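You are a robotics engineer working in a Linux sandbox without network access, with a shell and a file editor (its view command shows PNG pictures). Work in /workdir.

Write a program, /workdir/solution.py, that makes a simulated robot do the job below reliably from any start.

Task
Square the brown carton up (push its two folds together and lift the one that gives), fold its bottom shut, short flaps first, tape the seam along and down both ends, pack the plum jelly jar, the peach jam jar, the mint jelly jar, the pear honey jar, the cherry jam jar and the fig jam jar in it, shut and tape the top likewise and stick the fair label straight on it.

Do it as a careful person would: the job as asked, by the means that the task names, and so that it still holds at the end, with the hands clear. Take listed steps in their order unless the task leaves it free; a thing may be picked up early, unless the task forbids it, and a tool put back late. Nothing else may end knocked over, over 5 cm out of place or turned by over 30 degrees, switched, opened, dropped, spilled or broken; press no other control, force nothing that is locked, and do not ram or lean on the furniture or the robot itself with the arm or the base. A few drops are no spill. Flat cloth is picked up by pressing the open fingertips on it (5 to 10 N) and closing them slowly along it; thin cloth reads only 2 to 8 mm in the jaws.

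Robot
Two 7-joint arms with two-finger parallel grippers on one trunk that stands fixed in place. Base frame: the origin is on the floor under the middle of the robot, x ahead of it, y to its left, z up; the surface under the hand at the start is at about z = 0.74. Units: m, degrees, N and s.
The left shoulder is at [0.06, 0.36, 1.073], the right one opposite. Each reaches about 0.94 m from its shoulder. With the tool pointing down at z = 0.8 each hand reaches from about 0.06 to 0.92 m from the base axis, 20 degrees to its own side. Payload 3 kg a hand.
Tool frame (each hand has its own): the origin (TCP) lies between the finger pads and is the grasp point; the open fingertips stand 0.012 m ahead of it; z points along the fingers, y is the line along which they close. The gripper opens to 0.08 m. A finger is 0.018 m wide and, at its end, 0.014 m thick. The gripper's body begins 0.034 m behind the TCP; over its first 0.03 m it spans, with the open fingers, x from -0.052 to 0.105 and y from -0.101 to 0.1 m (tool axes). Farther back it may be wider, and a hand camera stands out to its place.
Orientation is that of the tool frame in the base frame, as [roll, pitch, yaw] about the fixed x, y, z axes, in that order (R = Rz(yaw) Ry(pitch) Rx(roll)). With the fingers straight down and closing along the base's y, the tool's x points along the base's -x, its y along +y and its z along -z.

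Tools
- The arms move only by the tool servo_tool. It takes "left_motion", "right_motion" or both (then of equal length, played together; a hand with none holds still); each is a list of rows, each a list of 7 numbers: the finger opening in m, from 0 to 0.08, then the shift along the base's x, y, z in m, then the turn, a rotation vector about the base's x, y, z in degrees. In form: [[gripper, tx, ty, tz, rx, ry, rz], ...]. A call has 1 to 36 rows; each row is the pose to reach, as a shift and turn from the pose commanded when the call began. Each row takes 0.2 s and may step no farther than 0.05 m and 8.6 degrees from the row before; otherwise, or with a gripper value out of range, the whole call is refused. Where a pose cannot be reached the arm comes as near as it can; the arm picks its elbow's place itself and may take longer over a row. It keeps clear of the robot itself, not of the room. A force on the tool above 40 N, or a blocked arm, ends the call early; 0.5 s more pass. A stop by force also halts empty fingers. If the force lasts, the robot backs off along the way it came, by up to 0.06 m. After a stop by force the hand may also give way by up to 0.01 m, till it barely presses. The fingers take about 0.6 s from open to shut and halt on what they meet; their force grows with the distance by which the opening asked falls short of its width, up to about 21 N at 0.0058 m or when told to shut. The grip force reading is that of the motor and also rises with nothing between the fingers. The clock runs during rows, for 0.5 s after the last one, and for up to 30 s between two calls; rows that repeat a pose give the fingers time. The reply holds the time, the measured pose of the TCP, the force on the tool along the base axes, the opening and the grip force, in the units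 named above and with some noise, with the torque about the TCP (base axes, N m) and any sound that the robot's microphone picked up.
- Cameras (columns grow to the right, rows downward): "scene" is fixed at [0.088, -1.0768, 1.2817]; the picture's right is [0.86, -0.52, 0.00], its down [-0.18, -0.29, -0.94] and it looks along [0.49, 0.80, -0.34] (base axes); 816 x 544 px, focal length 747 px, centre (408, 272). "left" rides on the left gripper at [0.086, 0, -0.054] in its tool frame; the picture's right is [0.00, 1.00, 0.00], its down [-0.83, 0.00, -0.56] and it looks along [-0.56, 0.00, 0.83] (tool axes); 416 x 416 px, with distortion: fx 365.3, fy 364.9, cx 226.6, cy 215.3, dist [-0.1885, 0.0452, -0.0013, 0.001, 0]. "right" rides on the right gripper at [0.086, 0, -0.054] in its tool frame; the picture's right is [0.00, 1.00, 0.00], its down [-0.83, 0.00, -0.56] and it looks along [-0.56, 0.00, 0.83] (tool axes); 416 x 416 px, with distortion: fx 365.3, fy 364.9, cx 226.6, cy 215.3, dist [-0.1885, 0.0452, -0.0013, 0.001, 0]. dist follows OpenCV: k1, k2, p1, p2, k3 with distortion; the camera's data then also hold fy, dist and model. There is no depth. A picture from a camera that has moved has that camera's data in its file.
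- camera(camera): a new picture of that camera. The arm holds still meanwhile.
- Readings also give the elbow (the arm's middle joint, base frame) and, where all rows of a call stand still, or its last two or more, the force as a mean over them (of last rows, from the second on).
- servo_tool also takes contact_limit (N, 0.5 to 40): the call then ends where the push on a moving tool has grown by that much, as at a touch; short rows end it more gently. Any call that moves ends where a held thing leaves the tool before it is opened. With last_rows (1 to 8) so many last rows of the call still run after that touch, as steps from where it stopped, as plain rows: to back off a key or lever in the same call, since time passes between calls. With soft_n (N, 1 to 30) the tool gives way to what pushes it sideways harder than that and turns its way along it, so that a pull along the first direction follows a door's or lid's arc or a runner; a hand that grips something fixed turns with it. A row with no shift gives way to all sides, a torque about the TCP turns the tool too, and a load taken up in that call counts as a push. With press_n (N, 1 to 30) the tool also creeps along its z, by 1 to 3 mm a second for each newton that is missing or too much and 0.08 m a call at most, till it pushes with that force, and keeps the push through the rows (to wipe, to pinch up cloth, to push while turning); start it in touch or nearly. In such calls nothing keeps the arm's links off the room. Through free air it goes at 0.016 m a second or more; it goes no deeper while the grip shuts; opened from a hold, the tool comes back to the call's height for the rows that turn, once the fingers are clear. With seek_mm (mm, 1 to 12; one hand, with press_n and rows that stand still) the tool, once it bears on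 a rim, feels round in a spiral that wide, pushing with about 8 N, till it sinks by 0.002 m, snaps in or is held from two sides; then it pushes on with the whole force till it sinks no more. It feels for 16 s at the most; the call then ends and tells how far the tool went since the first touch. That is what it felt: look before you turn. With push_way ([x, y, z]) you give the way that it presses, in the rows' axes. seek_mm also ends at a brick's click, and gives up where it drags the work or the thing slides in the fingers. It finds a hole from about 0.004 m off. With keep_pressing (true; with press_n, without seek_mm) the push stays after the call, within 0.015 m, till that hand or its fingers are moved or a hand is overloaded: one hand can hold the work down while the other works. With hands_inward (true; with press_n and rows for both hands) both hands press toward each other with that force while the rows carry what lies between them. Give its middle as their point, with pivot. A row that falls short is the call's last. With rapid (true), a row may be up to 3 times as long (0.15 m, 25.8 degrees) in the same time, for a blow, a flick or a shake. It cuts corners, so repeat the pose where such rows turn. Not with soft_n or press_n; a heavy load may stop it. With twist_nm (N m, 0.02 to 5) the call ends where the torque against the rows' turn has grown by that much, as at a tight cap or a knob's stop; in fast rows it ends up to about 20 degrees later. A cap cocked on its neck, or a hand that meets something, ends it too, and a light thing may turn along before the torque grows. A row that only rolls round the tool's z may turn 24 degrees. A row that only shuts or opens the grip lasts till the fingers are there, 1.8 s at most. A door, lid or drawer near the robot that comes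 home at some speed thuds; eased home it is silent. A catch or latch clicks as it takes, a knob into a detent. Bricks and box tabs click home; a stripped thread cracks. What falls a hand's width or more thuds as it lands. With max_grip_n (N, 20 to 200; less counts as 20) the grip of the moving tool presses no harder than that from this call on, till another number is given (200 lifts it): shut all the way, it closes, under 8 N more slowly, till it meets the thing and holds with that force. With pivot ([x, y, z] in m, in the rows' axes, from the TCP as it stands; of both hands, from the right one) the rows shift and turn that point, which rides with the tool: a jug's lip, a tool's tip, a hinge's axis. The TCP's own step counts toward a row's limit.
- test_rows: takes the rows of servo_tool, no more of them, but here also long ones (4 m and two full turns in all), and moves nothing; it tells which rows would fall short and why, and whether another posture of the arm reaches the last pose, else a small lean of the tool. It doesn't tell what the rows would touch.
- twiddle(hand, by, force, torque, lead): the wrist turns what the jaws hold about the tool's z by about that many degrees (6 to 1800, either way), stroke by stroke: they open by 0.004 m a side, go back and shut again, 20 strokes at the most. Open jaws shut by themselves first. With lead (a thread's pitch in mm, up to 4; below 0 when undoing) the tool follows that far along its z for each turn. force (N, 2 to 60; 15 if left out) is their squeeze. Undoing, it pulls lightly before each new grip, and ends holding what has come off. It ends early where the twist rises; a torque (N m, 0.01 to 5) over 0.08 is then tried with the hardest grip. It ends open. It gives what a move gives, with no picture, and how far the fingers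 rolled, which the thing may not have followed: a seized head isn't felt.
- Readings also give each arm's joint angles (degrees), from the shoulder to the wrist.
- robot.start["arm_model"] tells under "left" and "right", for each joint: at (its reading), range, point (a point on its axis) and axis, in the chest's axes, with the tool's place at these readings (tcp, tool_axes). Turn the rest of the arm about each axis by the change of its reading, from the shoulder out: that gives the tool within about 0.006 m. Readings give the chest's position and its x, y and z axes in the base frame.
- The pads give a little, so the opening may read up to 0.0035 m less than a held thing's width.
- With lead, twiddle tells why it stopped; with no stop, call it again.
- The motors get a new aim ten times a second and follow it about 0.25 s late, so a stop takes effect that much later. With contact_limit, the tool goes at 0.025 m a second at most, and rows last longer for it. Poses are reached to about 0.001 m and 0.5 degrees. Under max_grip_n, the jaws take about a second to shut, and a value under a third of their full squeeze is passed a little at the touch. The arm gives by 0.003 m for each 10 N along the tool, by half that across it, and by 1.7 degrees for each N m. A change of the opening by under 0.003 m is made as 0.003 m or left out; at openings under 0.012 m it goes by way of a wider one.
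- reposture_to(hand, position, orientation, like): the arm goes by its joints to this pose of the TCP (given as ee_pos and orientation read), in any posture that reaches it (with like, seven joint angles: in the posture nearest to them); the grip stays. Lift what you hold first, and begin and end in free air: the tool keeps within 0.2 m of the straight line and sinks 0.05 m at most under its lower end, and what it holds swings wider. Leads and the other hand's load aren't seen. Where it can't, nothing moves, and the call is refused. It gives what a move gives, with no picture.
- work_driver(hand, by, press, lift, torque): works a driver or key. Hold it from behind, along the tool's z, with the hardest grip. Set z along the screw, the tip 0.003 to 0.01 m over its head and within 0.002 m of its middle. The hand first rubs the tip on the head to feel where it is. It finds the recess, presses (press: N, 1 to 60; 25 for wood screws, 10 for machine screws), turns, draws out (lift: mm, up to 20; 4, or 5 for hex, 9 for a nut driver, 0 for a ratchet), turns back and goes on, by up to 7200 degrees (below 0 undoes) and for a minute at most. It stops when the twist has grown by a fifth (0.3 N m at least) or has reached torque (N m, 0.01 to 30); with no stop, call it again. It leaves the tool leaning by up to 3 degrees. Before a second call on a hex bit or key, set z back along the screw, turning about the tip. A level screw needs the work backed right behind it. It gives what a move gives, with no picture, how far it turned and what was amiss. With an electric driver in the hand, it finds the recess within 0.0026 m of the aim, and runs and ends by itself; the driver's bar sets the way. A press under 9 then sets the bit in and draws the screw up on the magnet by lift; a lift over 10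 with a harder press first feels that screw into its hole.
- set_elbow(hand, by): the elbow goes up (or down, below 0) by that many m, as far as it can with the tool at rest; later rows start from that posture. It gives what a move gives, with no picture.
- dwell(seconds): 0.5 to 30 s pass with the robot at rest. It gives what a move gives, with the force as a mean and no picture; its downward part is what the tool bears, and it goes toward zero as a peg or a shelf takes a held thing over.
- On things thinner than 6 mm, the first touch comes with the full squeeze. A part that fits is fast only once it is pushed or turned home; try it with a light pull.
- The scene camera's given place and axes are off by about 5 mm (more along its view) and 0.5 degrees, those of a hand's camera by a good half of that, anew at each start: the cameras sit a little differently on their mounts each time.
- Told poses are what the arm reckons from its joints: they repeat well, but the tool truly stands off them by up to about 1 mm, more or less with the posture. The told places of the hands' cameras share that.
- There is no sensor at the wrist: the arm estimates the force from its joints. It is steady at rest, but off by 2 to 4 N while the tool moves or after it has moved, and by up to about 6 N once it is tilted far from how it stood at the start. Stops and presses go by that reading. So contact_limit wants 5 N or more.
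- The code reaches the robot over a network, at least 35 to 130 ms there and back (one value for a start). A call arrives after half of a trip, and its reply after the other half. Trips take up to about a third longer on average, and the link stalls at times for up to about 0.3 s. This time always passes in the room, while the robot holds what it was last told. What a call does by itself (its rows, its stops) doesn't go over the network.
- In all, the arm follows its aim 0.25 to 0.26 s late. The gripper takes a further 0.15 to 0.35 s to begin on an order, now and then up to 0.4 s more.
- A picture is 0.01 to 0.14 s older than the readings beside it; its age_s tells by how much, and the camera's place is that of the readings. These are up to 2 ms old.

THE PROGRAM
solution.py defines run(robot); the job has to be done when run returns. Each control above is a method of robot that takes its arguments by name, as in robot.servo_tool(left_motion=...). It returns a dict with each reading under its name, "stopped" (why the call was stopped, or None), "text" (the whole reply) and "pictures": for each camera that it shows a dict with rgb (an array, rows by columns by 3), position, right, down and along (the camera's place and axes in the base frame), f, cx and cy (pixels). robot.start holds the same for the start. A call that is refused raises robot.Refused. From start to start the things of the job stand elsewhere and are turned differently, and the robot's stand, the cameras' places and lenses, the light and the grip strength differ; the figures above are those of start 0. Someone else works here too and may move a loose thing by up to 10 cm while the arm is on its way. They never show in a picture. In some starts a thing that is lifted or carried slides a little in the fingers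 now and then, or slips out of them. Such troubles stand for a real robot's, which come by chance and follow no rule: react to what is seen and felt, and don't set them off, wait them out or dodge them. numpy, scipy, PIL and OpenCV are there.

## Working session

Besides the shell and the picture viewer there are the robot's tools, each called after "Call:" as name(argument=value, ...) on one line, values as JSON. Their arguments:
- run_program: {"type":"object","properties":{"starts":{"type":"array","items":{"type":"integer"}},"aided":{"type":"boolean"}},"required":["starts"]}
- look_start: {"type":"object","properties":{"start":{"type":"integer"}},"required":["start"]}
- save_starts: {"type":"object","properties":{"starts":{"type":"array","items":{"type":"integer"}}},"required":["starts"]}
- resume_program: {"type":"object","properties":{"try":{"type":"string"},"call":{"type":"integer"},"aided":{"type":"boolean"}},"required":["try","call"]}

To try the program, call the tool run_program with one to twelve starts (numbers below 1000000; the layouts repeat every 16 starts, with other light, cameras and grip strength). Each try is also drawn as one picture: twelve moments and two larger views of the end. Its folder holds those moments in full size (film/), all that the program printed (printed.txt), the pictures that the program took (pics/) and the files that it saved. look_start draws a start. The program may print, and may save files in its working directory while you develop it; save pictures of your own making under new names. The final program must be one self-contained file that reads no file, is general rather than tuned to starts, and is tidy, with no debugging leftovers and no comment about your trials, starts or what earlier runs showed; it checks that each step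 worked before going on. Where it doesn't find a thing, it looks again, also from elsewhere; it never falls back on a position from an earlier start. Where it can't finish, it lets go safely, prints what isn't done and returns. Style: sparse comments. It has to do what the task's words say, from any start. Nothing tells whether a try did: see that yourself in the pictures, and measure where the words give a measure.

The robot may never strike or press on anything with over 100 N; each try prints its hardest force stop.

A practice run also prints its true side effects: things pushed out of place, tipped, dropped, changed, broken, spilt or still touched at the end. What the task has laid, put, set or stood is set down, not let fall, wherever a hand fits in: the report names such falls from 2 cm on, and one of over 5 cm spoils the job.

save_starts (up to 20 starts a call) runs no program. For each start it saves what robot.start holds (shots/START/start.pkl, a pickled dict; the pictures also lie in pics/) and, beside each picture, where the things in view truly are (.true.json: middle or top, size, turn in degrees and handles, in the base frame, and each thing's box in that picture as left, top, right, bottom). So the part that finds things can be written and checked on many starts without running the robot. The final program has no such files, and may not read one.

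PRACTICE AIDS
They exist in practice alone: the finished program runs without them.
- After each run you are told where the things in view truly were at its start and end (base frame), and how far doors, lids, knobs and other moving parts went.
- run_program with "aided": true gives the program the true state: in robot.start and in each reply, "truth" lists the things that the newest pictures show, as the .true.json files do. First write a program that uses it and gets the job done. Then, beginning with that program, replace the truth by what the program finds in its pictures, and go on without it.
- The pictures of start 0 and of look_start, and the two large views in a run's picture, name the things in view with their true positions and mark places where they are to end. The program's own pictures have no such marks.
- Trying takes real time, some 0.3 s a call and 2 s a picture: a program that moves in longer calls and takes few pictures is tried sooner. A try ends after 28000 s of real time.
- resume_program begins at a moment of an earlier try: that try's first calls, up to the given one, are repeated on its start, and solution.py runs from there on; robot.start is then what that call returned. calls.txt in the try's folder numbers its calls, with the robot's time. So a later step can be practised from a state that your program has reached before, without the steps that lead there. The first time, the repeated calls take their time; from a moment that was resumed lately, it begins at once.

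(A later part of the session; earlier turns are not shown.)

```bash
cd /workdir && cat src/c_fit.py
```

```text
def block(corner, a, b, c):
    return corner + np.array(list(product((0, 1), repeat=3))) @ np.array([a, b, c])


def drum(foot, radius, height):
    ring = radius * np.array([heading(a) for a in range(0, 360, 12)])
    return foot + np.vstack([ring, ring + height * Z])


def outline(view, solids):
    """Points on the silhouette of convex solids, as weights of their corners, with pixel and outward normal."""
    corners = np.vstack(solids)
    pixels = view.project(corners).astype(np.float32)
    mask = np.zeros(view.rgb.shape[:2], np.uint8)
    rims, normals, first = [], [], 0
    for solid in solids:
        hull = first + cv2.convexHull(pixels[first:first + len(solid)], returnPoints=False).ravel()
        first += len(solid)
        ring = []
        for i, j in zip(hull, np.roll(hull, -1)):
            count = max(1, round(np.linalg.norm(corners[i] - corners[j]) / 0.005))
            weights = np.zeros((count + 1, len(corners)))
            weights[:, j] = np.linspace(0, 1, count + 1)
            weights[:, i] += 1 - weights[:, j]
            uv = view.project(weights @ corners)
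            ring.append(uv)
            along = np.diff(uv, axis=0)
            rims.append((weights[1:] + weights[:-1]) / 2)
            normals.append(along[:, ::-1] * (1, -1) / (np.linalg.norm(along, axis=1)[:, None] + 1e-9))
        cv2.fillPoly(mask, [np.round(np.clip(np.vstack(ring), -2000, 2000) * 16).astype(np.int32)], 1, shift=4)
    rims, normals = np.vstack(rims), np.vstack(normals)
    uv = view.project(rims @ corners)
    free = view.shows(uv, 6)
    for out in (2, 5):
        free &= cv2.remap(mask, (uv + out * normals).astype(np.float32)[None], None, cv2.INTER_NEAREST)[0] == 0
    return rims[free], uv[free], normals[free]


def nearest_edges(view, uv, normals, reach, feature):
    """Pixels along each normal to the nearest place where the feature drops below zero; NaN where it doesn't."""
    offsets = np.arange(-reach - 4, reach + 4.1, 0.5)
    at = uv[:, None] + offsets[:, None] * normals[:, None]
    value = np.where(view.shows(at), feature(view.sample(at)), np.nan)
    drop = value[:, :-4] - value[:, 4:]
    peak = (drop[:, 6:-6] >= drop[:, 5:-7]) & (drop[:, 6:-6] > drop[:, 7:-5]) & (drop[:, 6:-6] > 0.04)
    peak &= (value[:, 3:-13] > 0.02) & (value[:, 13:-3] < -0.03)
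    rows = np.arange(len(uv))
    best = np.where(peak, np.abs(offsets[8:-8]) - 12 * np.minimum(drop[:, 6:-6], 0.3), np.inf).argmin(1)
    a, b, c = (drop[rows, best + k] for k in (5, 6, 7))
    return np.where(peak[rows, best], offsets[8:-8][best] + 0.25 * (a - c) / (a - 2 * b + c - 1e-9), np.nan)


def fit_outline(views, shape, guess, spread, feature=warmth):
    """Moves the numbers of a shape until its silhouette lies on the edges in the views.

    Returns them with the share of the silhouette that found an edge, and their uncertainty."""
    guess, spread = np.array(guess, float), np.array(spread, float)
    now = guess.copy()
    for reach in (28, 20, 14, 9, 6, 4, 3, 3):
        solids = shape(now)
        nudged = [np.vstack(shape(now + 0.01 * step)) for step in np.diag(spread)]
        slopes, gaps = [np.zeros((0, len(now)))], [[]]
        for view in views:
            rims, uv, normals = outline(view, solids)
            if len(uv):
                gaps.append(nearest_edges(view, uv, normals, reach, feature))
                slopes.append(np.array([((view.project(rims @ c) - uv) * normals).sum(1) / 0.01 for c in nudged]).T)
        gaps, slopes = np.concatenate(gaps), np.vstack(slopes)
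        found = np.isfinite(gaps)
        gap, slope, move = gaps[found], slopes[found], np.zeros(len(now))
        for scale in (reach, reach / 2, reach / 4, reach / 4):
            weight = 0.3 / (1 + ((gap - slope @ move) / scale) ** 2) ** 2
            normal = slope.T * weight @ slope + np.eye(len(now))
            move = np.linalg.solve(normal, slope.T * weight @ gap + (guess - now) / spread)
        now += move * spread
    share = (np.abs(gap - slope @ move) < 1.5).sum() / max(len(gaps), 30)
    return now, share, np.sqrt(np.diag(np.linalg.inv(normal))) * spread


def tube(centre, l, n, h, corner, upper, lower):
    """Walls and flaps of the carton; flap angles in the order +l, -l, +n, -n, with 0 in line with the wall."""
    e = l * cosd(corner) + n * sind(corner)
    across = l * sind(corner) - n * cosd(corner)
    solids = []
    for k, (middle, out, along, half) in enumerate((
            (l * LONG / 2, across, e * SHORT, HIGH / 2 - 0.004), (-l * LONG / 2, -across, e * SHORT, HIGH / 2 - 0.004),
            (e * SHORT / 2, n, l * LONG, HIGH / 2), (-e * SHORT / 2, -n, l * LONG, HIGH / 2))):
        solids.append(block(centre + middle - along / 2 - h * half, along, out * BOARD, 2 * half * h))
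        width = along - 0.007 * unit(along)
        for way, angle in ((h, upper[k]), (-h, lower[k])):
            face = out * cosd(angle) + way * sind(angle)
            hinge = centre + middle + out * BOARD / 2 + way * half
            reach = FLAP * (way * cosd(angle) - out * sind(angle))
            solids.append(block(hinge - width / 2 - face * BOARD / 2, width, face * BOARD, reach))
    return solids


def lying_shape(p):
    """p: middle of the wall on the table, yaw of the way from the left fold to the right one, corner angle."""
    l = heading(p[2])
    centre = vec(p[0], p[1], TABLE + BOARD) + SHORT / 2 * (l * cosd(p[3]) + Z * sind(p[3]))
    return tube(centre, l, Z, np.cross(l, Z), p[3], np.zeros(4), np.zeros(4))


def standing_shape(p, upright=False):
    """p: middle, yaw along the seam, corner angle, angles of the four upper flaps."""
    centre = vec(p[0], p[1], rim_height(upright) - HIGH / 2)
    flaps = np.where(p[4:] > 80, 90, p[4:])
    return tube(centre, heading(p[2]), heading(p[2] + 90), Z, p[3], flaps, np.full(4, 90 * upright))


def rim_height(upright):
    return TABLE + HIGH + (BOARD / 2 if upright else FLAP)


def gun_shape(p):
    """p: the place on the handle 85 mm from its end, yaw towards the head, radius of the roll."""
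    o, x, y = vec(p[0], p[1], TABLE), heading(p[2]), heading(p[2] + 90)
    return [block(o - 0.084 * x - 0.011 * y + 0.017 * Z, 0.131 * x, 0.022 * y, 0.024 * Z),
            drum(o + 0.107 * x + 0.027 * y + 0.004 * Z, p[3], 0.048)]


def label_shape(p, z=LABEL_Z):
    u, v = heading(p[2]), heading(p[2] + 90)
    return [block(vec(p[0], p[1], z) - 0.05 * u - 0.038 * v, 0.1 * u, 0.076 * v, 0.0002 * Z)]


def held_label_shape(p, hand):
    """p: its end's place along and across the fingers, its turn between them, its droop."""
    R = hand[1] @ turn(Y, p[2])
    bend = hand[0] + hand[1] @ vec(p[1], 0, p[0]) + R @ vec(-0.038, 0, 0.025)
    return [block(bend, 0.076 * R[:, 0], R @ way, 0.0002 * R[:, 1]) for way in (-0.025 * Z, 0.075 * turn(X, p[3]) @ Z)]


def fallen_shape(p):
    """p: middle of a jar that lies on its side, yaw towards its lid."""
    return [vec(p[0], p[1], TABLE + 0.026) + drum(-0.032 * Z, 0.025, 0.064) @ tool(heading(p[2]), Z).T]


def feeder_shape(p):
    u, v = heading(p[2]), heading(p[2] + 90)
    return [block(vec(p[0], p[1], TABLE) - 0.05 * u - 0.06 * v, 0.142 * u, 0.12 * v, 0.075 * Z)]


def room(point, solids):
    """Level distance from the point to the nearest solid."""
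    hulls = [cv2.convexHull(solid[:, :2].astype(np.float32)) for solid in solids]
    return min([-cv2.pointPolygonTest(hull, (point[0], point[1]), True) for hull in hulls], default=1.0)


def patches(views, z, test, close=0, trim=0):
    """Connected patches on the level z above the table top that pass the colour test in any view, as points."""
    step, corner = 0.002, vec(0.53, -0.8, z)
    mask = np.any([test(view.plan(corner, (0.55, 1.4), step)) for view in views], 0).astype(np.uint8)
    mask = cv2.morphologyEx(mask, cv2.MORPH_CLOSE, disc(close / step))
    mask = cv2.morphologyEx(mask, cv2.MORPH_OPEN, disc(trim / step))
    count, names = cv2.connectedComponents(mask)
    return [corner[:2] + step * np.argwhere(names == name) for name in range(1, count)]


def bounds(points):
    """Middle, long side, short side and yaw of the long side of the smallest rectangle round the points."""
    middle, (a, b), yaw = cv2.minAreaRect(points.astype(np.float32))
    return vec(*middle), max(a, b), min(a, b), yaw if a > b else yaw + 90


def nearest_turn(yaw, to, period):
    return to + (yaw - to + period / 2) % period - period / 2


def best_fit(views, shape, guesses, spread, least, feature=warmth):
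    """The first guess is the expected one; another has to fit clearly better."""
    fits = [fit_outline(views, shape, guess, spread, feature) for guess in guesses]
    numbers, share, _ = max(fits, key=lambda fit: fit[1] + 0.06 * (fit is fits[0]), default=(None, 0, None))
    return numbers if share >= least else None


def find_gun(view):
    hubs = [p.mean(0) for p in patches([view], TABLE + 0.055, is_red, 0.004, 0.024)]
    bars = [bounds(p) for p in patches([view], TABLE + 0.04, is_red, 0.004, 0.007)]
    guesses = []
    for hub, (middle, long, short, _) in product(hubs, bars):
        if long > 0.08 and short < 0.05 and 0.09 < apart(hub, middle) < 0.16:
            yaw = math.degrees(math.atan2(*(hub - middle)[::-1])) - 12
            guesses.append([*(hub - 0.11 * heading(yaw + 14)[:2]), yaw, 0.054])
    return best_fit([view], gun_shape, guesses, (0.02, 0.02, 8, 0.003), 0.5)


def find_label(view, z=LABEL_Z):
    guesses = []
    for patch in patches([view], z, lambda rgb: whiteness(rgb) > 0, 0.012, 0.012):
        middle, long, short, yaw = bounds(patch)
        if abs(long - 0.1) < 0.02 and abs(short - 0.076) < 0.015:
            ends = vec(*middle, z) + np.outer((0.038, -0.038), heading(yaw))
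            bars = view.sample(view.project(ends[:, None] + np.outer(np.linspace(-0.03, 0.03, 20), heading(yaw + 90))))
            guesses.append([*middle, nearest_turn(yaw + 180 * warmth(bars).mean(1).argmax(), 0, 360)])
    return best_fit([view], lambda p: label_shape(p, z), guesses, (0.01, 0.01, 5), 0.6, whiteness)


def find_flat_carton(views):
    guesses = []
    for patch in patches(views, TABLE + 0.008, is_card, 0.01, 0.03):
        middle, long, short, yaw = bounds(patch)
        if long > 0.28 and short > 0.18:
            yaw = nearest_turn(yaw, -90, 180)
            guesses.append([*(middle - SHORT / 2 * heading(yaw)[:2]), yaw, 2])
    return best_fit(views, lying_shape, guesses, (0.02, 0.02, 8, 0.3), 0.5)


def jam_colour(view, lid):
    """Mean of the most colourful places on the side of the jar."""
    tints = tint(jar_side(view, lid))
    return tints[np.argsort(np.ptp(tints, axis=1))[-35:]].mean(0)


def fallen_score(view, middles, yaw):
    """How well the view shows jam, a pale glass neck and a gold lid along a jar that lies at each of the middles."""
    def size(v):
        return np.linalg.norm(v, axis=-1) + 1e-6

    def hues(ring, *alongs):
        points = np.hstack([middles + ring + along * heading(yaw) for along in alongs])
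        return tint(view.sample(view.project(points))) - GLASS

    def share(found, hue, least):
        alike = ((found * hue).sum(-1) / size(found) / size(hue) - 0.85) / 0.1
        return (alike.clip(0, 1) * (size(found) / least - 1).clip(0, 1)).mean(1)

    middles = np.c_[middles, np.full(len(middles), TABLE + 0.026)][:, None]
    side = np.cross(view.eye - middles, heading(yaw))
    side /= size(side)[..., None]
    arc = 0.025 * np.hstack([np.cross(heading(yaw), side) * cosd(a) + side * sind(a) for a in range(-54, 55, 18)])
    body = hues(arc, 0.013, -0.026)
    jam = np.median(body, 1, keepdims=True)
    flanks = share(hues(0.029 * np.hstack([side, -side]), 0.013, -0.006, -0.026), jam, 0.065)
    neck = (1 / (1 + (size(hues(arc, 0.0205)) / 0.12) ** 3)).mean(1)
    return share(body, jam, 0.065) ** 2 * (1 - 0.7 * flanks) * neck * share(hues(arc, 0.0255, 0.029), GOLD - GLASS, 0.08)


def find_fallen_jar(view, near):
    """A jar on its side, clear of the things near."""
    gold = patches([view], TABLE + 0.05, lambda rgb: unlike(rgb, GOLD) < 0.08, 0.004)
    bands = [p for patch in gold for p in patch if 0.55 < p[0] < 0.95]
    fits = []
    for yaw in range(0, 360, 10) if bands else ():
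        middles = bands - 0.0275 * heading(yaw)[:2]
        scores = fallen_score(view, middles, yaw)
        fits += [(score, *middle, yaw) for score, middle in zip(scores, middles) if score > 0.45]
    guess = next((fit[1:] for fit in sorted(fits, reverse=True) if room(fit[1:], near) > 0.018), None)
    return guess and fit_outline([view], fallen_shape, guess, (0.001, 0.001, 2), lambda rgb: unlike(rgb, GREEN) / 0.05 - 1)[0]


def overlap(views, solids):
    """How much more card than table the solids cover in the views."""
    total = 0
    for view in views:
        mask = np.zeros(view.card.shape, np.uint8)
        for solid in solids:
            cv2.fillConvexPoly(mask, cv2.convexHull(np.clip(view.project(solid) / 4, -999, 999).astype(np.int32)), 1)
        total += view.card[mask > 0].sum()
    return total


def find_carton(views, shape, guesses, spread):
    found = best_fit(views, shape, guesses, spread, 0.55)
    if found is None:
        shifts = np.arange(-0.12, 0.13, 0.03)
        places = [guess + np.r_[dx, dy, yaw, np.zeros(len(guess) - 3)]
                  for guess, dx, dy, yaw in product(guesses[:3], shifts, shifts, range(-45, 46, 15))]
        places.sort(key=lambda p: -overlap(views, shape(p)))
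        found = best_fit(views, shape, places[:5], spread, 0.45)
    return found


def camera_mount(sightings, lids):
    """Offset of a hand camera that brings its sightings (view, lid number, pixel) of the same lids together."""
    spread = vec(0.003, 0.003, 0.003, 0.006, 0.006, 0.006)

    def misfit(p):
        places = np.array(lids) + np.pad(p[6:].reshape(-1, 2), ((0, 0), (0, 1))) * 0.01
        for view, _, _ in sightings:
            view.remount(p[:6] * spread)
        return np.concatenate([(view.project(places[k]) - uv) / 0.6 for view, k, uv in sightings] + [p[:6]])

    fit = least_squares(misfit, np.zeros(6 + 2 * len(lids)), loss="soft_l1", f_scale=2)
    return fit.x[:6] * spread, np.abs(fit.fun[:-6]).max() * 0.6
```

```bash
cd /workdir && cat src/d_arms.py src/e_poses.py
```

```text
# ---------------------------------------------------------------- moving
# A pose is (position, axes, opening); an item that is None or left out stays as it is.


def raised(pose, by):
    return (pose[0] + by * Z, *pose[1:])


def sweep(start, end, by=7.0):
    return np.linspace(start, end, math.ceil(abs(end - start) / by) + 1)[1:]


def lean(out, deg):
    """Fingers down, with the wrist leaning to the side where the camera is."""
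    return tool(-Z * cosd(deg) - out * sind(deg), out)


def touch(point, R, normal, opening, side=None):
    """Pose whose fingertips, or only the one on the given side, lie against a face at the point."""
    y = 0.0 if side is None else np.sign(R[:, 1] @ side) * (opening / 2 + 0.007)
    wide = opening / 2 + 0.014 if side is None else 0.007
    stand_off = 0.009 * abs(R[:, 0] @ normal) + wide * abs(R[:, 1] @ normal)
    return point + stand_off * normal - R @ vec(0, y, 0.012), R, opening


def looking_at(point, yaw, distance):
    """Fingers down, with the camera looking at the point from the direction yaw."""
    R = tool(-Z, heading(yaw))
    return point + R @ (distance * vec(0.562, 0, -0.827) - vec(0.086, 0, -0.054)), R


class Arms:
    def __init__(self, robot):
        self.robot, self.state, self.heard = robot, robot.start, ""
        self.aim = {h: self.pose(h) for h in HANDS}
        self.grip = {h: float(np.clip(self.opening(h), 0, 0.08)) for h in HANDS}
        self.gain = dict.fromkeys(HANDS)
        self.mount = {h: np.zeros(6) for h in HANDS}

    def pose(self, h):
        axes = Rotation.from_euler("xyz", self.state[h + "_orientation"], degrees=True).as_matrix()
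        return np.array(self.state[h + "_ee_pos"], float), axes

    def force(self, h):
        return np.array(self.state[h + "_ft_force"], float)

    def opening(self, h):
        return self.state[h + "_opening"]

    def trace(self, ways, step, deg):
        """Small steps through the poses, in time with each other for both hands."""
        paths = {h: [(*self.aim[h], self.grip[h])] for h in ways}
        for k in range(max(map(len, ways.values()))):
            legs = {}
            for h, way in ways.items():
                start, asked = paths[h][-1], (*way[min(k, len(way) - 1)], None, None, None)
                legs[h] = start, [old if new is None else new for old, new in zip(start, asked)]
            count = math.ceil(max(max(np.linalg.norm(b[0] - a[0]) / step, angle_between(b[1], a[1]) / deg, 1)
                                  for a, b in legs.values()))
            for h, (a, b) in legs.items():
                spin = Rotation.from_matrix(b[1] @ a[1].T).as_rotvec()
                paths[h] += [(a[0] + (b[0] - a[0]) * t, Rotation.from_rotvec(spin * t).as_matrix() @ a[1], b[2])
                             for t in np.linspace(0, 1, count + 1)[1:]]
        return {h: path[1:] for h, path in paths.items()}

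    def rows(self, paths):
        return {h + "_motion": [[float(g), *map(float, p - self.aim[h][0]),
                                 *map(float, Rotation.from_matrix(R @ self.aim[h][1].T).as_rotvec(degrees=True))]
                                for p, R, g in path] for h, path in paths.items()}

    def move(self, ways, step=0.045, deg=8.0, **options):
        paths, self.heard = self.trace(ways, step, deg), ""
        for first in range(0, max(map(len, paths.values())), 36):
            part = {h: path[first:first + 36] for h, path in paths.items()}
            self.state = self.robot.servo_tool(**self.rows(part), **options)
            lines = self.state["text"].split("\n")
            self.heard += "".join(line for line in lines if "heard" in line)
            trouble = self.state["stopped"] or next((line for line in lines if "out of reach" in line), None)
            for h, path in part.items():
                self.aim[h], self.grip[h] = self.pose(h) if trouble else path[-1][:2], path[-1][2]
            if trouble:
                raise Failed(trouble)

    def lower(self, h, pose, limit):
        """Goes slowly to the pose, or until the load is set down; returns how far above the pose it ends."""
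        try:
            self.go(h, pose, step=0.004, contact_limit=limit)
        except Failed as stop:
            if "as much as was asked" not in str(stop):
                raise
        return self.aim[h][0][2] - pose[0][2]

    def go(self, h, *way, **options):
        self.move({h: way}, **options)

    def both(self, way, **options):
        self.move({h: way(h) for h in HANDS}, **options)

    def shut(self, h):
        self.go(h, (None, None, 0.0))
        return self.opening(h)

    def wait(self, seconds):
        self.state = self.robot.dwell(seconds=seconds)

    def reposture(self, h, pose, like):
        angles = Rotation.from_matrix(pose[1]).as_euler("xyz", degrees=True)
        self.state = self.robot.reposture_to(hand=h, position=pose[0].tolist(), orientation=angles.tolist(),
                                             like=[float(q) for q in like])
        self.aim[h] = self.pose(h)
        if np.linalg.norm(self.aim[h][0] - pose[0]) > 0.02:
            raise Failed("the arm didn't reach its new posture")

    def look(self, h):
        view = View(self.robot.camera(camera=h)["pictures"][h], self.gain[h], self.mount[h])
        self.gain[h] = view.gain
        return view


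# ---------------------------------------------------------------- poses on the carton

ROLLER = 0.012
GUN_GRIP = vec(0.033, 0, -0.004)
GUN_ROLLER = vec(0.208, -0.034, 0)
# The gun is gripped at the tilt at which its handle rests against the hand, so that it cannot sag.
GUN_TILT = 16
LABEL_N = 0.034


def pinch(hinge, along, out, bend, opening=None):
    """Pose that holds a long flap by its faces; it runs from the hinge along, and faces out."""
    z = -(along * cosd(bend) + out * sind(bend))
    y = out * cosd(bend) - along * sind(bend)
    return hinge - 0.055 * z, np.column_stack([np.cross(y, z), y, z]), opening


def nip(tips, ahead, pitch, opening=None):
    """Pose with one finger above the other, pointing ahead and down to the given point."""
    z, y = ahead * cosd(pitch) - Z * sind(pitch), Z * cosd(pitch) + ahead * sind(pitch)
    return tips - 0.012 * z, np.column_stack([np.cross(y, z), y, z]), opening


def gun_hold(gun):
    yaw = turn(Z, gun[2])
    return vec(*gun[:2], TABLE + 0.024) + GUN_GRIP[0] * yaw[:, 0], yaw @ turn(Y, 0.5 - GUN_TILT) @ DOWN


class Sleeve:
    """The carton lying on a long wall: x runs through it, away from the robot, and y to the left fold."""

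    def __init__(self, p):
        self.origin, self.axes, self.corner = vec(p[0], p[1], TABLE), turn(Z, p[2] + 90), p[3]

    def at(self, x, y, z):
        return self.origin + self.axes @ vec(x, y, z)

    def edge(self, point, R, opening):
        """Pose with the camera-side edge of the fingertips at the point."""
        return point - self.axes @ R @ vec(0.009, 0, 0.012), self.axes @ R, opening

    def on_flat(self, h, press):
        y, z = (0.06, 0.0086) if h == "left" else (-0.2, 0.0121)
        return touch(self.at(0, y, z - press), lean(SIDE[h] * self.axes[:, 1], 0), Z, 0.08)

    def fold(self, h, y, z, tilt):
        inward = -SIDE[h] * Y
        return self.edge(self.at(0, y, z), tool(inward * sind(tilt) - Z * cosd(tilt), inward), 0.04)

    def left_fold(self, gap, tilt=6):
        return self.fold("left", LONG / 2 + gap, 0.0006 + 0.018 * sind(tilt), tilt)

    def right_fold(self, gap, corner=1):
        return self.fold("right", -LONG / 2 - SHORT * cosd(corner) - gap, BOARD + SHORT * sind(corner), 12)

    def right_wall(self, corner, gap=0.0):
        up, out = vec(-cosd(corner), sind(corner)), vec(-sind(corner), -cosd(corner))
        below = -up if corner > 78 else vec(sind(12), -cosd(12))
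        y, z = vec(-LONG / 2 - gap, BOARD) + SHORT * up + BOARD * out + 0.015 * below
        return self.fold("right", y, z, 12)

    def lower_flap(self, back, above):
        tip = self.at(-HIGH / 2 - FLAP + 0.007 - back, -0.03, BOARD + above)
        return self.edge(tip, turn(Y, -58) @ DOWN, 0.07)

    def upper_flap(self):
        hinge = self.at(-HIGH / 2, -SHORT * cosd(self.corner), 1.5 * BOARD + SHORT * sind(self.corner))
        return pinch(hinge, -self.axes[:, 0], Z, 8, 0.06)


class Box:
    """The standing carton: l runs along its seam, away from the robot, n to the left, z up from its rim.

    A flap's angle is 0 when it stands straight up and 90 when it is shut."""

    def __init__(self, p, upright):
        self.origin, self.yaw = vec(p[0], p[1], rim_height(upright)), p[2]
        self.l, self.n = heading(p[2]), heading(p[2] + 90)

    def at(self, l, n, z):
        return self.origin + l * self.l + n * self.n + z * Z

    def flap(self, out, angle, r, off):
        """A point r from the hinge and off the middle of the board, and the flap's outward normal."""
        half, drop = (HALF_N, 0) if abs(out @ self.n) > 0.5 else (HALF_L, 0.004)
        normal = out * cosd(angle) + Z * sind(angle)
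        hinge = self.at(0, 0, -drop) + (half - BOARD / 2) * out
        return hinge + r * (Z * cosd(angle) - out * sind(angle)) + off * normal, normal

    def lid(self, l, n):
        """Middle of the lid of a packed jar; towards the ends it stands on the short flaps."""
        return vec(*self.at(l, n, 0)[:2], LID + BOARD + (0.004 if l else 0))

    def pinch(self, opening=None):
        return pinch(self.at(0, HALF_N - BOARD / 2, 0), Z, self.n, 2, opening)

    def push_short(self, h, angle, gap=0.0):
        out = -SIDE[h] * self.l
        r = np.interp(angle, (0, 50, 90, 130), (0.052, 0.042, 0.028, 0.026))
        R = turn(np.cross(Z, out), np.interp(angle, (0, 60), (-10, 8))) @ lean(SIDE[h] * self.n, 10)
        point, normal = self.flap(out, angle, r, BOARD / 2 + gap)
        return touch(point, R, normal, 0.08, -out)

    def pull_short(self, h, angle, gap=0.0):
        """The outer finger takes a spread short flap by its edge, then by its face, near the hand's own side."""
        out, aside = -SIDE[h] * self.l, SIDE[h] * self.n
        R, opening = lean(aside, 15), 0.08
        if h == "right":
            R, opening = turn(self.n, np.interp(angle, (-60, 20), (-6, 0))) @ R, 0.045
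        if angle < 0:
            edge = self.flap(out, angle, FLAP, BOARD / 2)[0]
            return touch(edge + 0.013 * R[:, 2] + gap * out + 0.048 * aside, R, out, opening, out)
        point, normal = self.flap(out, angle, 0.061, BOARD / 2 + gap)
        return touch(point + 0.048 * aside, R, normal, opening, out)

    def push_long(self, h, angle, gap=0.0):
        out, tilt = SIDE[h] * self.n, max(24, 18 + 0.15 * angle)
        R = lean(out, tilt)
        if angle < -tilt:
            edge = self.flap(out, angle, FLAP, BOARD / 2)[0]
            return touch(edge + 0.024 * R[:, 2] + gap * R[:, 0], R, R[:, 0], 0.06)
        point, normal = self.flap(out, angle, 0.05, BOARD / 2 + gap)
        return touch(point, R, normal, 0.06)

    def spread_long(self, h, angle, gap=0.0):
        out = SIDE[h] * self.n
        point, normal = self.flap(out, angle, 0.054, -BOARD / 2 - gap - 0.004 * (angle > -5))
        return touch(point, lean(out, 10), -normal, 0.06)

    def spread_short(self, h, angle, gap=0.0):
        out = -SIDE[h] * self.l
        R, opening = lean(SIDE[h] * self.n, 12), 0.06
        if h == "right":
            R, opening = turn(self.n, np.interp(angle, (-45, 0), (-12, -3))) @ R, 0.036
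        point, normal = self.flap(out, angle, 0.05, -BOARD / 2 - gap)
        return touch(point, R, -normal, opening, -out)

    def clamp(self, angle, press=0.0):
        """One fingertip on each long flap near the robot's end; the jaws close along the flaps' arcs."""
        point = self.flap(self.n, angle, 0.056, BOARD / 2)[0] - self.origin
        opening = np.clip(2 * point @ self.n, 0.03, 0.08)
        return touch(self.at(-0.072, 0, point[2] - press), lean(-self.l, 12), Z, opening)

    def steady(self, above, tilt=38):
        return touch(self.at(0.03, 0.056, BOARD / 2 + above), lean(self.n, tilt), Z, 0.07)

    def pin_label(self, above):
        return touch(self.at(0.038, LABEL_N, BOARD / 2 + above), lean(self.l, 18), Z, 0.03)

    def roller(self, l, z, swing):
        """Pose of the hand that holds the gun's roller there; at swing 0 the gun hangs straight down."""
        x, across = self.l * sind(swing) - Z * cosd(swing), -self.n
        gun = np.column_stack([x, np.cross(across, x), across])
        return self.at(l, 0, z) + gun @ (GUN_GRIP - GUN_ROLLER), gun @ turn(Y, -GUN_TILT) @ DOWN

    def squeeze(self, h, roll, height, gap):
        """The fingertips on a long wall, rolled about the axis across the carton."""
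        out, tilt = SIDE[h] * self.n, 9 * cosd(roll)
        R = turn(self.n, roll) @ tool(-out * cosd(tilt) - Z * sind(tilt), -Z)
        return touch(vec(*self.origin[:2], TABLE + height) + (HALF_N + gap) * out, R, out, 0.08)
```

```bash
cd /workdir && cat runs/079_start151/log.txt | head -80; ls runs/079_start151/pics | head -60; cat dev/dbg.py; cat dev/hooks.py
```

```text
=== STEP 0 making room round the carton, after call 0, real 0 s
#1 1s scan:857<search:861 | l [0.6,0.251,1.16] F[0,1,1] o0.0801 m66/4  C[0.726,-0.035,0.742] -90.0/0 bbf:0 btf:0 bw:178 fbf:0 rbf:-0
  FIT@2 [0.8067 0.2922] [23.6] share [0.74] sd [0.7 0.7] [1.1] err [-2.3  0.2] dyaw -0.4 
#3 3s scan:857<search:861 | r [0.6,-0.35,1.16] F[-1,0,-2] o0.0801 m64/4  C[0.726,-0.035,0.742] -90.0/0 bbf:0 rbf:-0
  FIT@4 [ 0.7832 -0.5397] [16.3  0.1] share [0.87] sd [0.7 0.4] [0.3 0. ]  
#5 4s scan:857<survey_jars:870 | l [0.6,0.25,1.16] F[0,1,1] o0.0801 m66/4  C[0.726,-0.035,0.742] -90.0/0 bbf:0 rbf:-0
#7 4s scan:857<survey_jars:870 | r [0.599,-0.35,1.16] F[-1,1,-1] o0.0801 m63/4  C[0.726,-0.035,0.742] -90.0/0 bbf:0 rbf:-0
#9 6s scan:857<survey_jars:870 | l [0.599,0.45,1.16] F[-1,2,2] o0.0801 m65/4  C[0.726,-0.035,0.742] -90.0/0 bbf:0 rbf:-0
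#11 8s scan:857<survey_jars:870 | r [0.6,-0.55,1.16] F[0,0,1] o0.0801 m70/4  C[0.726,-0.035,0.742] -90.0/0 
#13 11s scan:857<survey_jars:870 | l [0.6,0.071,1.16] F[1,2,4] o0.0801 m68/4  C[0.726,-0.035,0.742] -90.0/0 fbf:0 lbf:0 lw:2
#15 13s scan:857<survey_jars:870 | r [0.6,-0.169,1.16] F[-2,0,0] o0.0801 m71/4  C[0.726,-0.035,0.742] -90.0/0 bbf:0 bw:178 fbf:0 lbf:0 lw:2 rbf:-0 rw:2
#17 15s scan:857<survey_jars:870 | l [0.7,0.3,1.1] F[0,2,2] o0.0801 m68/4  C[0.726,-0.035,0.742] -90.0/0 bbf:0 bw:178 fbf:0 lbf:0 rbf:-0
#19 17s scan:857<survey_jars:870 | r [0.7,-0.4,1.1] F[-2,0,0] o0.0801 m68/4  C[0.726,-0.035,0.742] -90.0/0 bbf:0 btf:0 bw:178 rbf:-0
#21 19s scan:857<survey_jars:870 | l [0.52,0.35,1.1] F[0,1,1] o0.0801 m41/4  C[0.726,-0.035,0.742] -90.0/0 bbf:0 btf:0 bw:178 rbf:-0 rtf:-0 rw:2
#23 22s scan:857<survey_jars:870 | r [0.52,-0.449,1.1] F[-1,-1,0] o0.0801 m43/4  C[0.726,-0.035,0.742] -90.0/0 rbf:-0
#25 28s see_fallen:884<stand_jar:972 | r [0.802,-0.563,0.961] F[0,0,-1] o0.0801 m36/4  C[0.726,-0.035,0.742] -90.0/0 btf:0 bw:178 rbf:-0 rw:2
#27 32s see_fallen:884<stand_jar:972 | r [0.771,-0.626,0.96] F[-3,0,-1] o0.0801 m41/4  C[0.726,-0.035,0.742] -90.0/0 
#29 36s see_fallen:884<stand_jar:972 | r [0.813,-0.499,0.959] F[-1,-1,1] o0.0801 m38/4  C[0.726,-0.035,0.742] -90.0/0 bbf:0 btf:0 bw:178 rbf:-0 rtf:-0 rw:2
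!!! TROUBLE in making room round the carton: the fallen jar isn't in sight
#31 38s wait:604<let_go:826 | l [0.52,0.35,1.1] F[0,2,1] o0.0801 m41/4 | r [0.813,-0.5,0.96] F[-1,0,0] o0.0801 m38/4  C[0.726,-0.035,0.742] -90.0/0 bbf:0 btf:0 bw:178 rbf:-0
#32 39s attempt:816<let_go:836 | r [0.812,-0.499,1.01] F[0,-2,0] o0.0801 m33/4  C[0.726,-0.035,0.742] -90.0/0 bbf:0 btf:0 bw:178 rbf:-0
#33 40s attempt:816<let_go:837 | r [0.813,-0.499,1.08] F[-2,0,-1] o0.0801 m20/4  C[0.726,-0.035,0.742] -90.0/0 
#34 41s wait:604<let_go:826 | l [0.52,0.35,1.1] F[0,2,1] o0.0801 m41/4 | r [0.813,-0.499,1.08] F[0,0,-1] o0.0801 m20/4  C[0.726,-0.035,0.742] -90.0/0 
#35 42s attempt:816<let_go:836 | l [0.52,0.35,1.15] F[0,1,0] o0.0801 m47/4  C[0.726,-0.035,0.742] -90.0/0 
#36 43s attempt:816<let_go:837 | l [0.52,0.35,1.15] F[-1,1,0] o0.0801 m47/4  C[0.726,-0.035,0.742] -90.0/0 
#37 44s reposture:608<attempt:816 | l [0.58,0.321,1.099] F[0,2,1] o0.0801 m53/4 q[-17,-6,20,121,2,65,3]  C[0.726,-0.035,0.742] -90.0/0 
#38 47s reposture:608<attempt:816 | r [0.58,-0.45,1.1] F[-1,-1,-2] o0.0801 m54/4 q[-2,-5,-8,120,-1,65,-9]  C[0.726,-0.035,0.742] -90.0/0 bbf:0 rbf:-0
#39 48s scan:857<search:861 | l [0.599,0.249,1.161] F[0,1,2] o0.0801 m66/4  C[0.726,-0.035,0.742] -90.0/0 bbf:0 rbf:-0
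  FIT@40 [0.8068 0.2925] [24.] share [0.76] sd [0.7 0.6] [1.] err [-2.2  0.5] dyaw 0.0 
#41 50s scan:857<search:861 | r [0.6,-0.351,1.16] F[-1,0,-1] o0.0801 m64/4  C[0.726,-0.035,0.742] -90.0/0 bbf:0 rbf:-0
  FIT@42 [ 0.7824 -0.5395] [16.3  0.1] share [0.86] sd [0.7 0.4] [0.3 0. ] err [3.4 0. ] dyaw -0.7 
#43 51s scan:857<survey_jars:870 | l [0.6,0.249,1.161] F[0,1,2] o0.0801 m66/4  C[0.726,-0.035,0.742] -90.0/0 bbf:0 rbf:-0
#45 53s scan:857<survey_jars:870 | r [0.6,-0.351,1.16] F[-1,0,-2] o0.0801 m64/4  C[0.726,-0.035,0.742] -90.0/0 bbf:0 rbf:-0
#47 56s scan:857<survey_jars:870 | l [0.6,0.447,1.161] F[0,2,0] o0.0801 m65/4  C[0.726,-0.035,0.742] -90.0/0 bbf:0 rbf:-0
#49 58s scan:857<survey_jars:870 | r [0.6,-0.549,1.16] F[-1,0,0] o0.0801 m71/4  C[0.726,-0.035,0.742] -90.0/0 
#51 62s scan:857<survey_jars:870 | l [0.6,0.07,1.161] F[-1,1,1] o0.0801 m68/4  C[0.726,-0.035,0.742] -90.0/0 fbf:0 lbf:0 lw:2
#53 65s scan:857<survey_jars:870 | r [0.6,-0.171,1.16] F[-1,0,-1] o0.0801 m71/4  C[0.726,-0.035,0.742] -90.0/0 bbf:0 bw:178 fbf:0 lbf:0 lw:2 rbf:-0 rw:2
#55 68s scan:857<survey_jars:870 | l [0.699,0.299,1.101] F[0,0,2] o0.0801 m68/4  C[0.726,-0.035,0.742] -90.0/0 bbf:0 bw:178 fbf:0 lbf:0 rbf:-0
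#57 70s scan:857<survey_jars:870 | r [0.7,-0.399,1.1] F[-1,0,-2] o0.0801 m68/4  C[0.726,-0.035,0.742] -90.0/0 bbf:0 btf:0 bw:178 rbf:-0
#59 72s scan:857<survey_jars:870 | l [0.519,0.348,1.1] F[-1,1,-1] o0.0801 m41/4  C[0.726,-0.035,0.742] -90.0/0 bbf:0 btf:0 bw:178 rbf:-0 rtf:-0 rw:2
#61 74s scan:857<survey_jars:870 | r [0.521,-0.45,1.101] F[-1,-1,0] o0.0801 m43/4  C[0.726,-0.035,0.742] -90.0/0 rbf:-0
!!! TROUBLE in making room round the carton: not all jars are in sight
#63 80s wait:604<let_go:826 | l [0.52,0.348,1.101] F[-1,2,1] o0.0801 m41/4 | r [0.521,-0.45,1.101] F[-1,-1,0] o0.0801 m43/4  C[0.726,-0.035,0.742] -90.0/0 rbf:-0
#64 82s attempt:816<let_go:836 | r [0.52,-0.45,1.15] F[-2,-2,-1] o0.0801 m49/4  C[0.726,-0.035,0.742] -90.0/0 
#65 83s attempt:816<let_go:837 | r [0.52,-0.45,1.15] F[-2,-2,-1] o0.0801 m49/4  C[0.726,-0.035,0.742] -90.0/0 
#66 84s wait:604<let_go:826 | l [0.52,0.348,1.101] F[0,2,1] o0.0801 m41/4 | r [0.52,-0.45,1.15] F[-2,-2,-1] o0.0801 m49/4  C[0.726,-0.035,0.742] -90.0/0 
#67 86s attempt:816<let_go:836 | l [0.52,0.349,1.15] F[-1,3,0] o0.0801 m47/4  C[0.726,-0.035,0.742] -90.0/0 
#68 87s attempt:816<let_go:837 | l [0.52,0.349,1.151] F[-1,3,-1] o0.0801 m47/4  C[0.726,-0.035,0.742] -90.0/0 
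#69 89s reposture:608<attempt:816 | l [0.579,0.321,1.101] F[2,1,1] o0.0801 m52/4 q[-18,-6,22,121,3,65,2]  C[0.726,-0.035,0.742] -90.0/0 
#70 90s reposture:608<attempt:816 | r [0.581,-0.449,1.1] F[0,-3,-1] o0.0801 m54/4 q[-9,-4,-1,119,0,65,-10]  C[0.726,-0.035,0.742] -90.0/0 bbf:0 rbf:-0
#71 91s scan:857<search:861 | l [0.6,0.25,1.16] F[2,2,0] o0.0801 m66/4  C[0.726,-0.035,0.742] -90.0/0 bbf:0 rbf:-0
  FIT@72 [0.8065 0.2929] [23.8] share [0.76] sd [0.7 0.6] [1.] err [-2.5  0.9] dyaw -0.2 
#73 93s scan:857<search:861 | r [0.599,-0.351,1.16] F[-2,-1,0] o0.0801 m63/4  C[0.726,-0.035,0.742] -90.0/0 bbf:0 rbf:-0
  FIT@74 [ 0.783  -0.5396] [16.3  0.1] share [0.87] sd [0.7 0.4] [0.3 0. ] err [ 4.1 -0.1] dyaw -0.7 
#75 94s scan:857<survey_jars:870 | l [0.601,0.249,1.159] F[1,2,0] o0.0801 m66/4  C[0.726,-0.035,0.742] -90.0/0 bbf:0 rbf:-0
#77 96s scan:857<survey_jars:870 | r [0.599,-0.351,1.16] F[-1,-2,0] o0.0801 m63/4  C[0.726,-0.035,0.742] -90.0/0 bbf:0 rbf:-0
#79 97s scan:857<survey_jars:870 | l [0.601,0.45,1.159] F[0,0,2] o0.0801 m65/4  C[0.726,-0.035,0.742] -90.0/0 bbf:0 rbf:-0
#81 99s scan:857<survey_jars:870 | r [0.599,-0.551,1.161] F[0,0,-1] o0.0801 m70/4  C[0.726,-0.035,0.742] -90.0/0 
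#83 102s scan:857<survey_jars:870 | l [0.601,0.069,1.159] F[1,4,1] o0.0801 m67/4  C[0.726,-0.035,0.742] -90.0/0 fbf:0 lbf:0 lw:2
#85 105s scan:857<survey_jars:870 | r [0.6,-0.171,1.16] F[0,-1,-2] o0.0801 m70/4  C[0.726,-0.035,0.742] -90.0/0 bbf:0 bw:178 fbf:0 lbf:0 lw:2 rbf:-0 rw:2
#87 108s scan:857<survey_jars:870 | l [0.701,0.298,1.099] F[0,3,1] o0.0801 m68/4  C[0.726,-0.035,0.742] -90.0/0 bbf:0 bw:178 fbf:0 lbf:0 rbf:-0
#89 110s scan:857<survey_jars:870 | r [0.699,-0.4,1.101] F[-1,-1,0] o0.0801 m69/4  C[0.726,-0.035,0.742] -90.0/0 bbf:0 btf:0 bw:178 rbf:-0
#91 113s scan:857<survey_jars:870 | l [0.522,0.349,1.099] F[-1,1,2] o0.0801 m42/4  C[0.726,-0.035,0.742] -90.0/0 bbf:0 btf:0 bw:178 rbf:-0 rtf:-0 rw:2
#93 116s scan:857<survey_jars:870 | r [0.52,-0.45,1.1] F[0,-1,0] o0.0801 m43/4  C[0.726,-0.035,0.742] -90.0/0 rbf:-0
!!! TROUBLE in making room round the carton: not all jars are in sight
#95 124s wait:604<let_go:826 | l [0.522,0.349,1.099] F[-1,2,0] o0.0801 m42/4 | r [0.52,-0.45,1.101] F[0,-1,0] o0.0801 m43/4  C[0.726,-0.035,0.742] -90.0/0 rbf:-0
#96 126s attempt:816<let_go:836 | r [0.52,-0.451,1.151] F[-1,-2,-1] o0.0801 m49/4  C[0.726,-0.035,0.742] -90.0/0 
#97 126s attempt:816<let_go:837 | r [0.52,-0.451,1.151] F[-1,-2,-1] o0.0801 m49/4  C[0.726,-0.035,0.742] -90.0/0 
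#98 128s wait:604<let_go:826 | l [0.522,0.349,1.099] F[0,2,1] o0.0801 m42/4 | r [0.52,-0.451,1.151] F[-1,-2,-1] o0.0801 m49/4  C[0.726,-0.035,0.742] -90.0/0 
#99 129s attempt:816<let_go:836 | l [0.522,0.349,1.149] F[0,1,1] o0.0801 m48/4  C[0.726,-0.035,0.742] -90.0/0 
#100 130s attempt:816<let_go:837 | l [0.522,0.349,1.149] F[0,1,1] o0.0801 m48/4  C[0.726,-0.035,0.742] -90.0/0 
#101 131s reposture:608<attempt:816 | l [0.58,0.32,1.1] F[2,1,1] o0.0801 m53/4 q[-18,-6,22,120,2,65,2]  C[0.726,-0.035,0.742] -90.0/0 
#102 134s reposture:608<attempt:816 | r [0.579,-0.45,1.1] F[0,-1,0] o0.0801 m54/4 q[-9,-5,0,120,0,65,-10]  C[0.726,-0.035,0.742] -90.0/0 bbf:0 rbf:-0
#103 135s scan:857<search:861 | l [0.6,0.25,1.159] F[-1,3,0] o0.0801 m66/4  C[0.726,-0.035,0.742] -90.0/0 bbf:0 rbf:-0
  FIT@104 [0.8066 0.2923] [23.5] share [0.75] sd [0.7 0.7] [1.1] err [-2.4  0.3] dyaw -0.5 
#105 137s scan:857<search:861 | r [0.601,-0.35,1.16] F[-1,0,0] o0.0801 m64/4  C[0.726,-0.035,0.742] -90.0/0 bbf:0 rbf:-0
  FIT@106 [ 0.7825 -0.5394] [16.3  0.1] share [0.87] sd [0.7 0.4] [0.3 0. ] err [3.5 0.1] dyaw -0.7 
#107 138s scan:857<survey_jars:870 | l [0.6,0.25,1.16] F[0,2,1] o0.0801 m66/4  C[0.726,-0.035,0.742] -90.0/0 bbf:0 rbf:-0
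#109 140s scan:857<survey_jars:870 | r [0.601,-0.35,1.16] F[0,-1,0] o0.0801 m64/4  C[0.726,-0.035,0.742] -90.0/0 bbf:0 rbf:-0
#111 142s scan:857<survey_jars:870 | l [0.6,0.45,1.16] F[-1,0,1] o0.0801 m65/4  C[0.726,-0.035,0.742] -90.0/0 bbf:0 rbf:-0
000_left.json
000_left.png
000_right.json
000_right.png
000_scene.json
000_scene.png
002_left.json
002_left.png
004_right.json
004_right.png
006_left.json
006_left.png
008_right.json
008_right.png
011_left.json
011_left.png
013_right.json
013_right.png
015_left.json
015_left.png
018_right.json
018_right.png
020_left.json
020_left.png
022_right.json
022_right.png
025_left.json
025_left.png
027_right.json
027_right.png
030_right.json
030_right.png
032_right.json
032_right.png
035_right.json
035_right.png
047_left.json
047_left.png
049_right.json
049_right.png
051_left.json
051_left.png
054_right.json
054_right.png
056_left.json
056_left.png
059_right.json
059_right.png
061_left.json
061_left.png
064_right.json
064_right.png
066_left.json
066_left.png
069_right.json
069_right.png
071_left.json
071_left.png
073_right.json
073_right.png


# ================================================================ development wrapper
import sys as _sys, pickle as _pickle, base64 as _b64, time as _time, json as _json
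from PIL import Image as _Image
np.set_printoptions(precision=4, suppress=True, linewidth=250)
_D = dict(calls=0, truth={}, job=None, figs=0, t0=_time.time())
def log(*a):
    with open("log.txt", "a") as f: print(*a, file=f)
class _Proxy:
    def __init__(s, r): s._r = r; s.start = r.start; s.Refused = r.Refused
    def __getattr__(s, name):
        def call(**kw):
            _D['calls'] += 1
            try: rep = getattr(s._r, name)(**kw)
            except s._r.Refused as e: log('  #%d REFUSED' % _D['calls'], name, e); raise
            _D['fresh'] = {t["name"].replace("brown carton ", "").replace("brown ", ""): t for t in rep.get("truth", [])}
            _D['truth'].update(_D['fresh'])
            if name != 'camera':
                f = _sys._getframe(1); where = []
                while f and f.f_code.co_name != 'run':
                    if f.f_code.co_name not in ('move', 'go', 'both', '<lambda>', 'call'): where.append('%s:%d' % (f.f_code.co_name, f.f_lineno))
                    f = f.f_back
                out = '#%d %.0fs %s' % (_D['calls'], rep.get('time', 0), '<'.join(where[:2]))
                for h in HANDS:
                    if h + '_ee_pos' in rep and (h + '_motion' in kw or kw.get('hand') == h or name == 'dwell'):
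                        q = np.array(rep[h + '_joint angles']); m = np.minimum(q - [-164, -99, -164, 25, -164, -33, -209], [164, 99, 164, 174, 164, 179, 119] - q)
                        out += ' | %s %s F%s o%.4f m%d/%d' % (h[0], np.round(rep[h + '_ee_pos'], 3).tolist(), np.round(rep[h + '_ft_force']).astype(int).tolist(), rep[h + '_opening'], m.min(), m.argmin() + 1)
                        if m.min() < 12 or name == 'reposture_to' or 'lay_tape' in out: out += ' q' + str(q.round().astype(int).tolist())
                log(out.replace(', ', ','), _short(_D['fresh']))
                _watch(rep)
                for l in rep.get('text', '').split('\n'):
                    if l and not l.startswith(("stops so", "time", "left_", "right_", "chest", "left joints", "right joints")): log('    TEXT', l[:250])
            return rep
        return call
def _watch(rep):
    seen = _D.setdefault('seen', {}); inhand = _D.setdefault('inhand', {})
    for n, t in _D['fresh'].items():
        if not (n.endswith('jar') or n in ('red tape gun', 'label feeder')): continue
        c = np.array(t['centre']); holder = None
        for h in HANDS:
            if 0.015 < rep[h + '_opening'] < 0.056 and rep[h + '_finger_force'] > 8 and np.linalg.norm(c - rep[h + '_ee_pos']) < (0.07 if 'gun' in n else 0.04): holder = h
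        if holder:
            R = Rotation.from_euler('xyz', rep[holder + '_orientation'], degrees=True).as_matrix(); rel = R.T @ (c - rep[holder + '_ee_pos'])
            if n in inhand and np.linalg.norm(rel - inhand[n]) > 0.003: log('    SLID', n, ((rel - inhand[n]) * 1000).round(1)); inhand[n] = rel
            inhand.setdefault(n, rel); seen[n] = c
        else:
            inhand.pop(n, None)
            if n in seen and np.linalg.norm(c - seen[n]) > 0.006: log('    MOVED', n, seen[n], '->', c, t['yaw'], t['tilt']); seen[n] = c
            seen.setdefault(n, c)
def _short(T):
    c = T.get('carton'); s = ' C%s %s/%s' % (c['centre'], c['yaw'], c['tilt']) if c else ''
    return (s + ' ' + ' '.join(''.join(w[0] for w in n.split()) + ':%.0f' % t['now'] for n, t in sorted(T.items()) if 'now' in t)).replace(', ', ',')
def _overlay(v, solids, feature):
    im = cv2.resize(np.clip(v.rgb * 140, 0, 255).astype(np.uint8), None, fx=1.5, fy=1.5, interpolation=cv2.INTER_CUBIC)
    r, uv, n = outline(v, solids)
    if len(uv):
        for p, g in zip(uv, nearest_edges(v, uv, n, 3, feature)):
            cv2.circle(im, tuple(np.round((p + 0.5) * 1.5 - 0.5).astype(int).tolist()), 1, (255, 0, 255) if not np.isfinite(g) else (0, 255, 255) if abs(g) < 0.8 else (255, 255, 0) if g > 0 else (0, 0, 255), -1)
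    return im
def best_fit(views, shape, guesses, spread, least, feature=warmth):
    fits = [fit_outline(views, shape, guess, spread, feature) for guess in guesses]
    numbers, share, sd = max(fits, key=lambda fit: fit[1] + 0.06 * (fit is fits[0]), default=(None, 0, None))
    if numbers is not None:
        T = _D['truth']; err = ''
        if feature is paperness: err = 'held %s' % numbers
        elif shape is lying_shape and 'carton' in T: err = 'err %s' % ((numbers[:2] - T['carton']['centre'][:2]) * 1000).round(1) + ' dyaw %.1f' % (numbers[2] - T['carton']['yaw'])
        elif len(numbers) == 8 and 'carton' in T:
            wall = numbers[:2] - 0.0743 * heading(numbers[2] + numbers[3])[:2]
            err = 'err %s' % ((wall - T['carton']['centre'][:2]) * 1000).round(1) + ' dyaw %.1f' % nearest_turn(numbers[2] - T['carton']['yaw'], 0, 180)
        elif feature is whiteness and 'fair label' in T: err = 'err %s' % ((numbers[:2] - T['fair label']['centre'][:2]) * 1000).round(1) + ' dyaw %.1f' % (numbers[2] - 90 - T['fair label']['yaw'])
        elif feature is warmth and 'red tape gun' in T:
            g = T['red tape gun']; err = 'err %s' % ((numbers[:2] + (turn(Z, numbers[2]) @ vec(0.068, 0.015, 0))[:2] - g['centre'][:2]) * 1000).round(1) + ' dyaw %.1f' % (numbers[2] - g['yaw'])
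        log('  FIT@%d' % _D['calls'], numbers[:2], numbers[2:].round(1), 'share', [round(float(f[1]), 2) for f in fits], 'sd', (sd[:2] * 1000).round(1), sd[2:].round(1), err, _short(T) if shape is not gun_shape and len(numbers) > 3 else '')
        _Image.fromarray(np.hstack([_overlay(v, shape(numbers), feature) for v in views])).save('fit%03d.jpg' % _D['calls'], quality=88)
    return numbers if share >= least else None
_mount0 = camera_mount
def camera_mount(sightings, lids):
    r = _mount0(sightings, lids); log('  MOUNT', len(sightings), (r[0][:3] * 1000).round(1), np.degrees(r[0][3:]).round(2), round(r[1], 2)); return r
_KEEP = ('aim', 'grip', 'gain', 'mount', 'held', 'lying', 'standing', 'gun', 'gun_home', 'label', 'spots', 'peeled', 'nipped')
def run(robot):
    robot = _Proxy(robot); job = _D['job'] = Job(robot)
    if RESUME:
        st = _pickle.loads(_b64.b64decode(RESUME)); _D['calls'] = st.pop('calls')
        for k, v in st.items(): setattr(job, k, v)
    for number, (name, step, tries) in list(enumerate(STEPS + (('end', None, 0),)))[FIRST:LAST + 2]:
        if number > FIRST:
            job.wait(0.5)
            _pickle.dump(dict({k: getattr(job, k) for k in _KEEP if hasattr(job, k)}, calls=_D['calls']), open('state%02d.pkl' % number, 'wb'))
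        log('=== STEP %d %s, after call %d, real %.0f s' % (number, name, _D['calls'], _time.time() - _D['t0']))
        if number > LAST or step is None: break
        for attempt in range(min(tries, TRIES)):
            try:
                step(job); break
            except (Failed, robot.Refused) as trouble:
                log('!!! TROUBLE in %s: %s' % (name, trouble)); print('trouble %d: %s' % (number, str(trouble)[:100]))
                job.let_go()
                if attempt == min(tries, TRIES) - 1: return
        if number in HOOKS: HOOKS[number](job)
HOOKS = {}
def _drag(job):
    box=Box(job.standing,True); T=_D['truth']
    def st():
        job.go('right',looking_at(box.at(0,LABEL_N,0),180,0.3)); job.look('right'); return np.r_[T['fair label']['centre'],T['fair label']['yaw'],T['carton']['centre'],T['carton']['yaw']]
    a=st(); p=box.at(0.0,LABEL_N,BOARD/2+0.012); R=turn(Z,box.yaw)@DOWN
    job.go('right',(p+0.03*Z,R,0.0),(p+0.005*Z,)); job.go('right',(p-0.002*Z,),step=0.002); f=job.force('right')
    job.go('right',(p-0.002*Z+0.015*box.l,),step=0.002); f2=job.force('right'); job.go('right',(p+0.05*Z+0.015*box.l,R,0.08))
    log('DRAG',f,f2,(st()-a).round(3))
HOOKS[12]=_drag
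```

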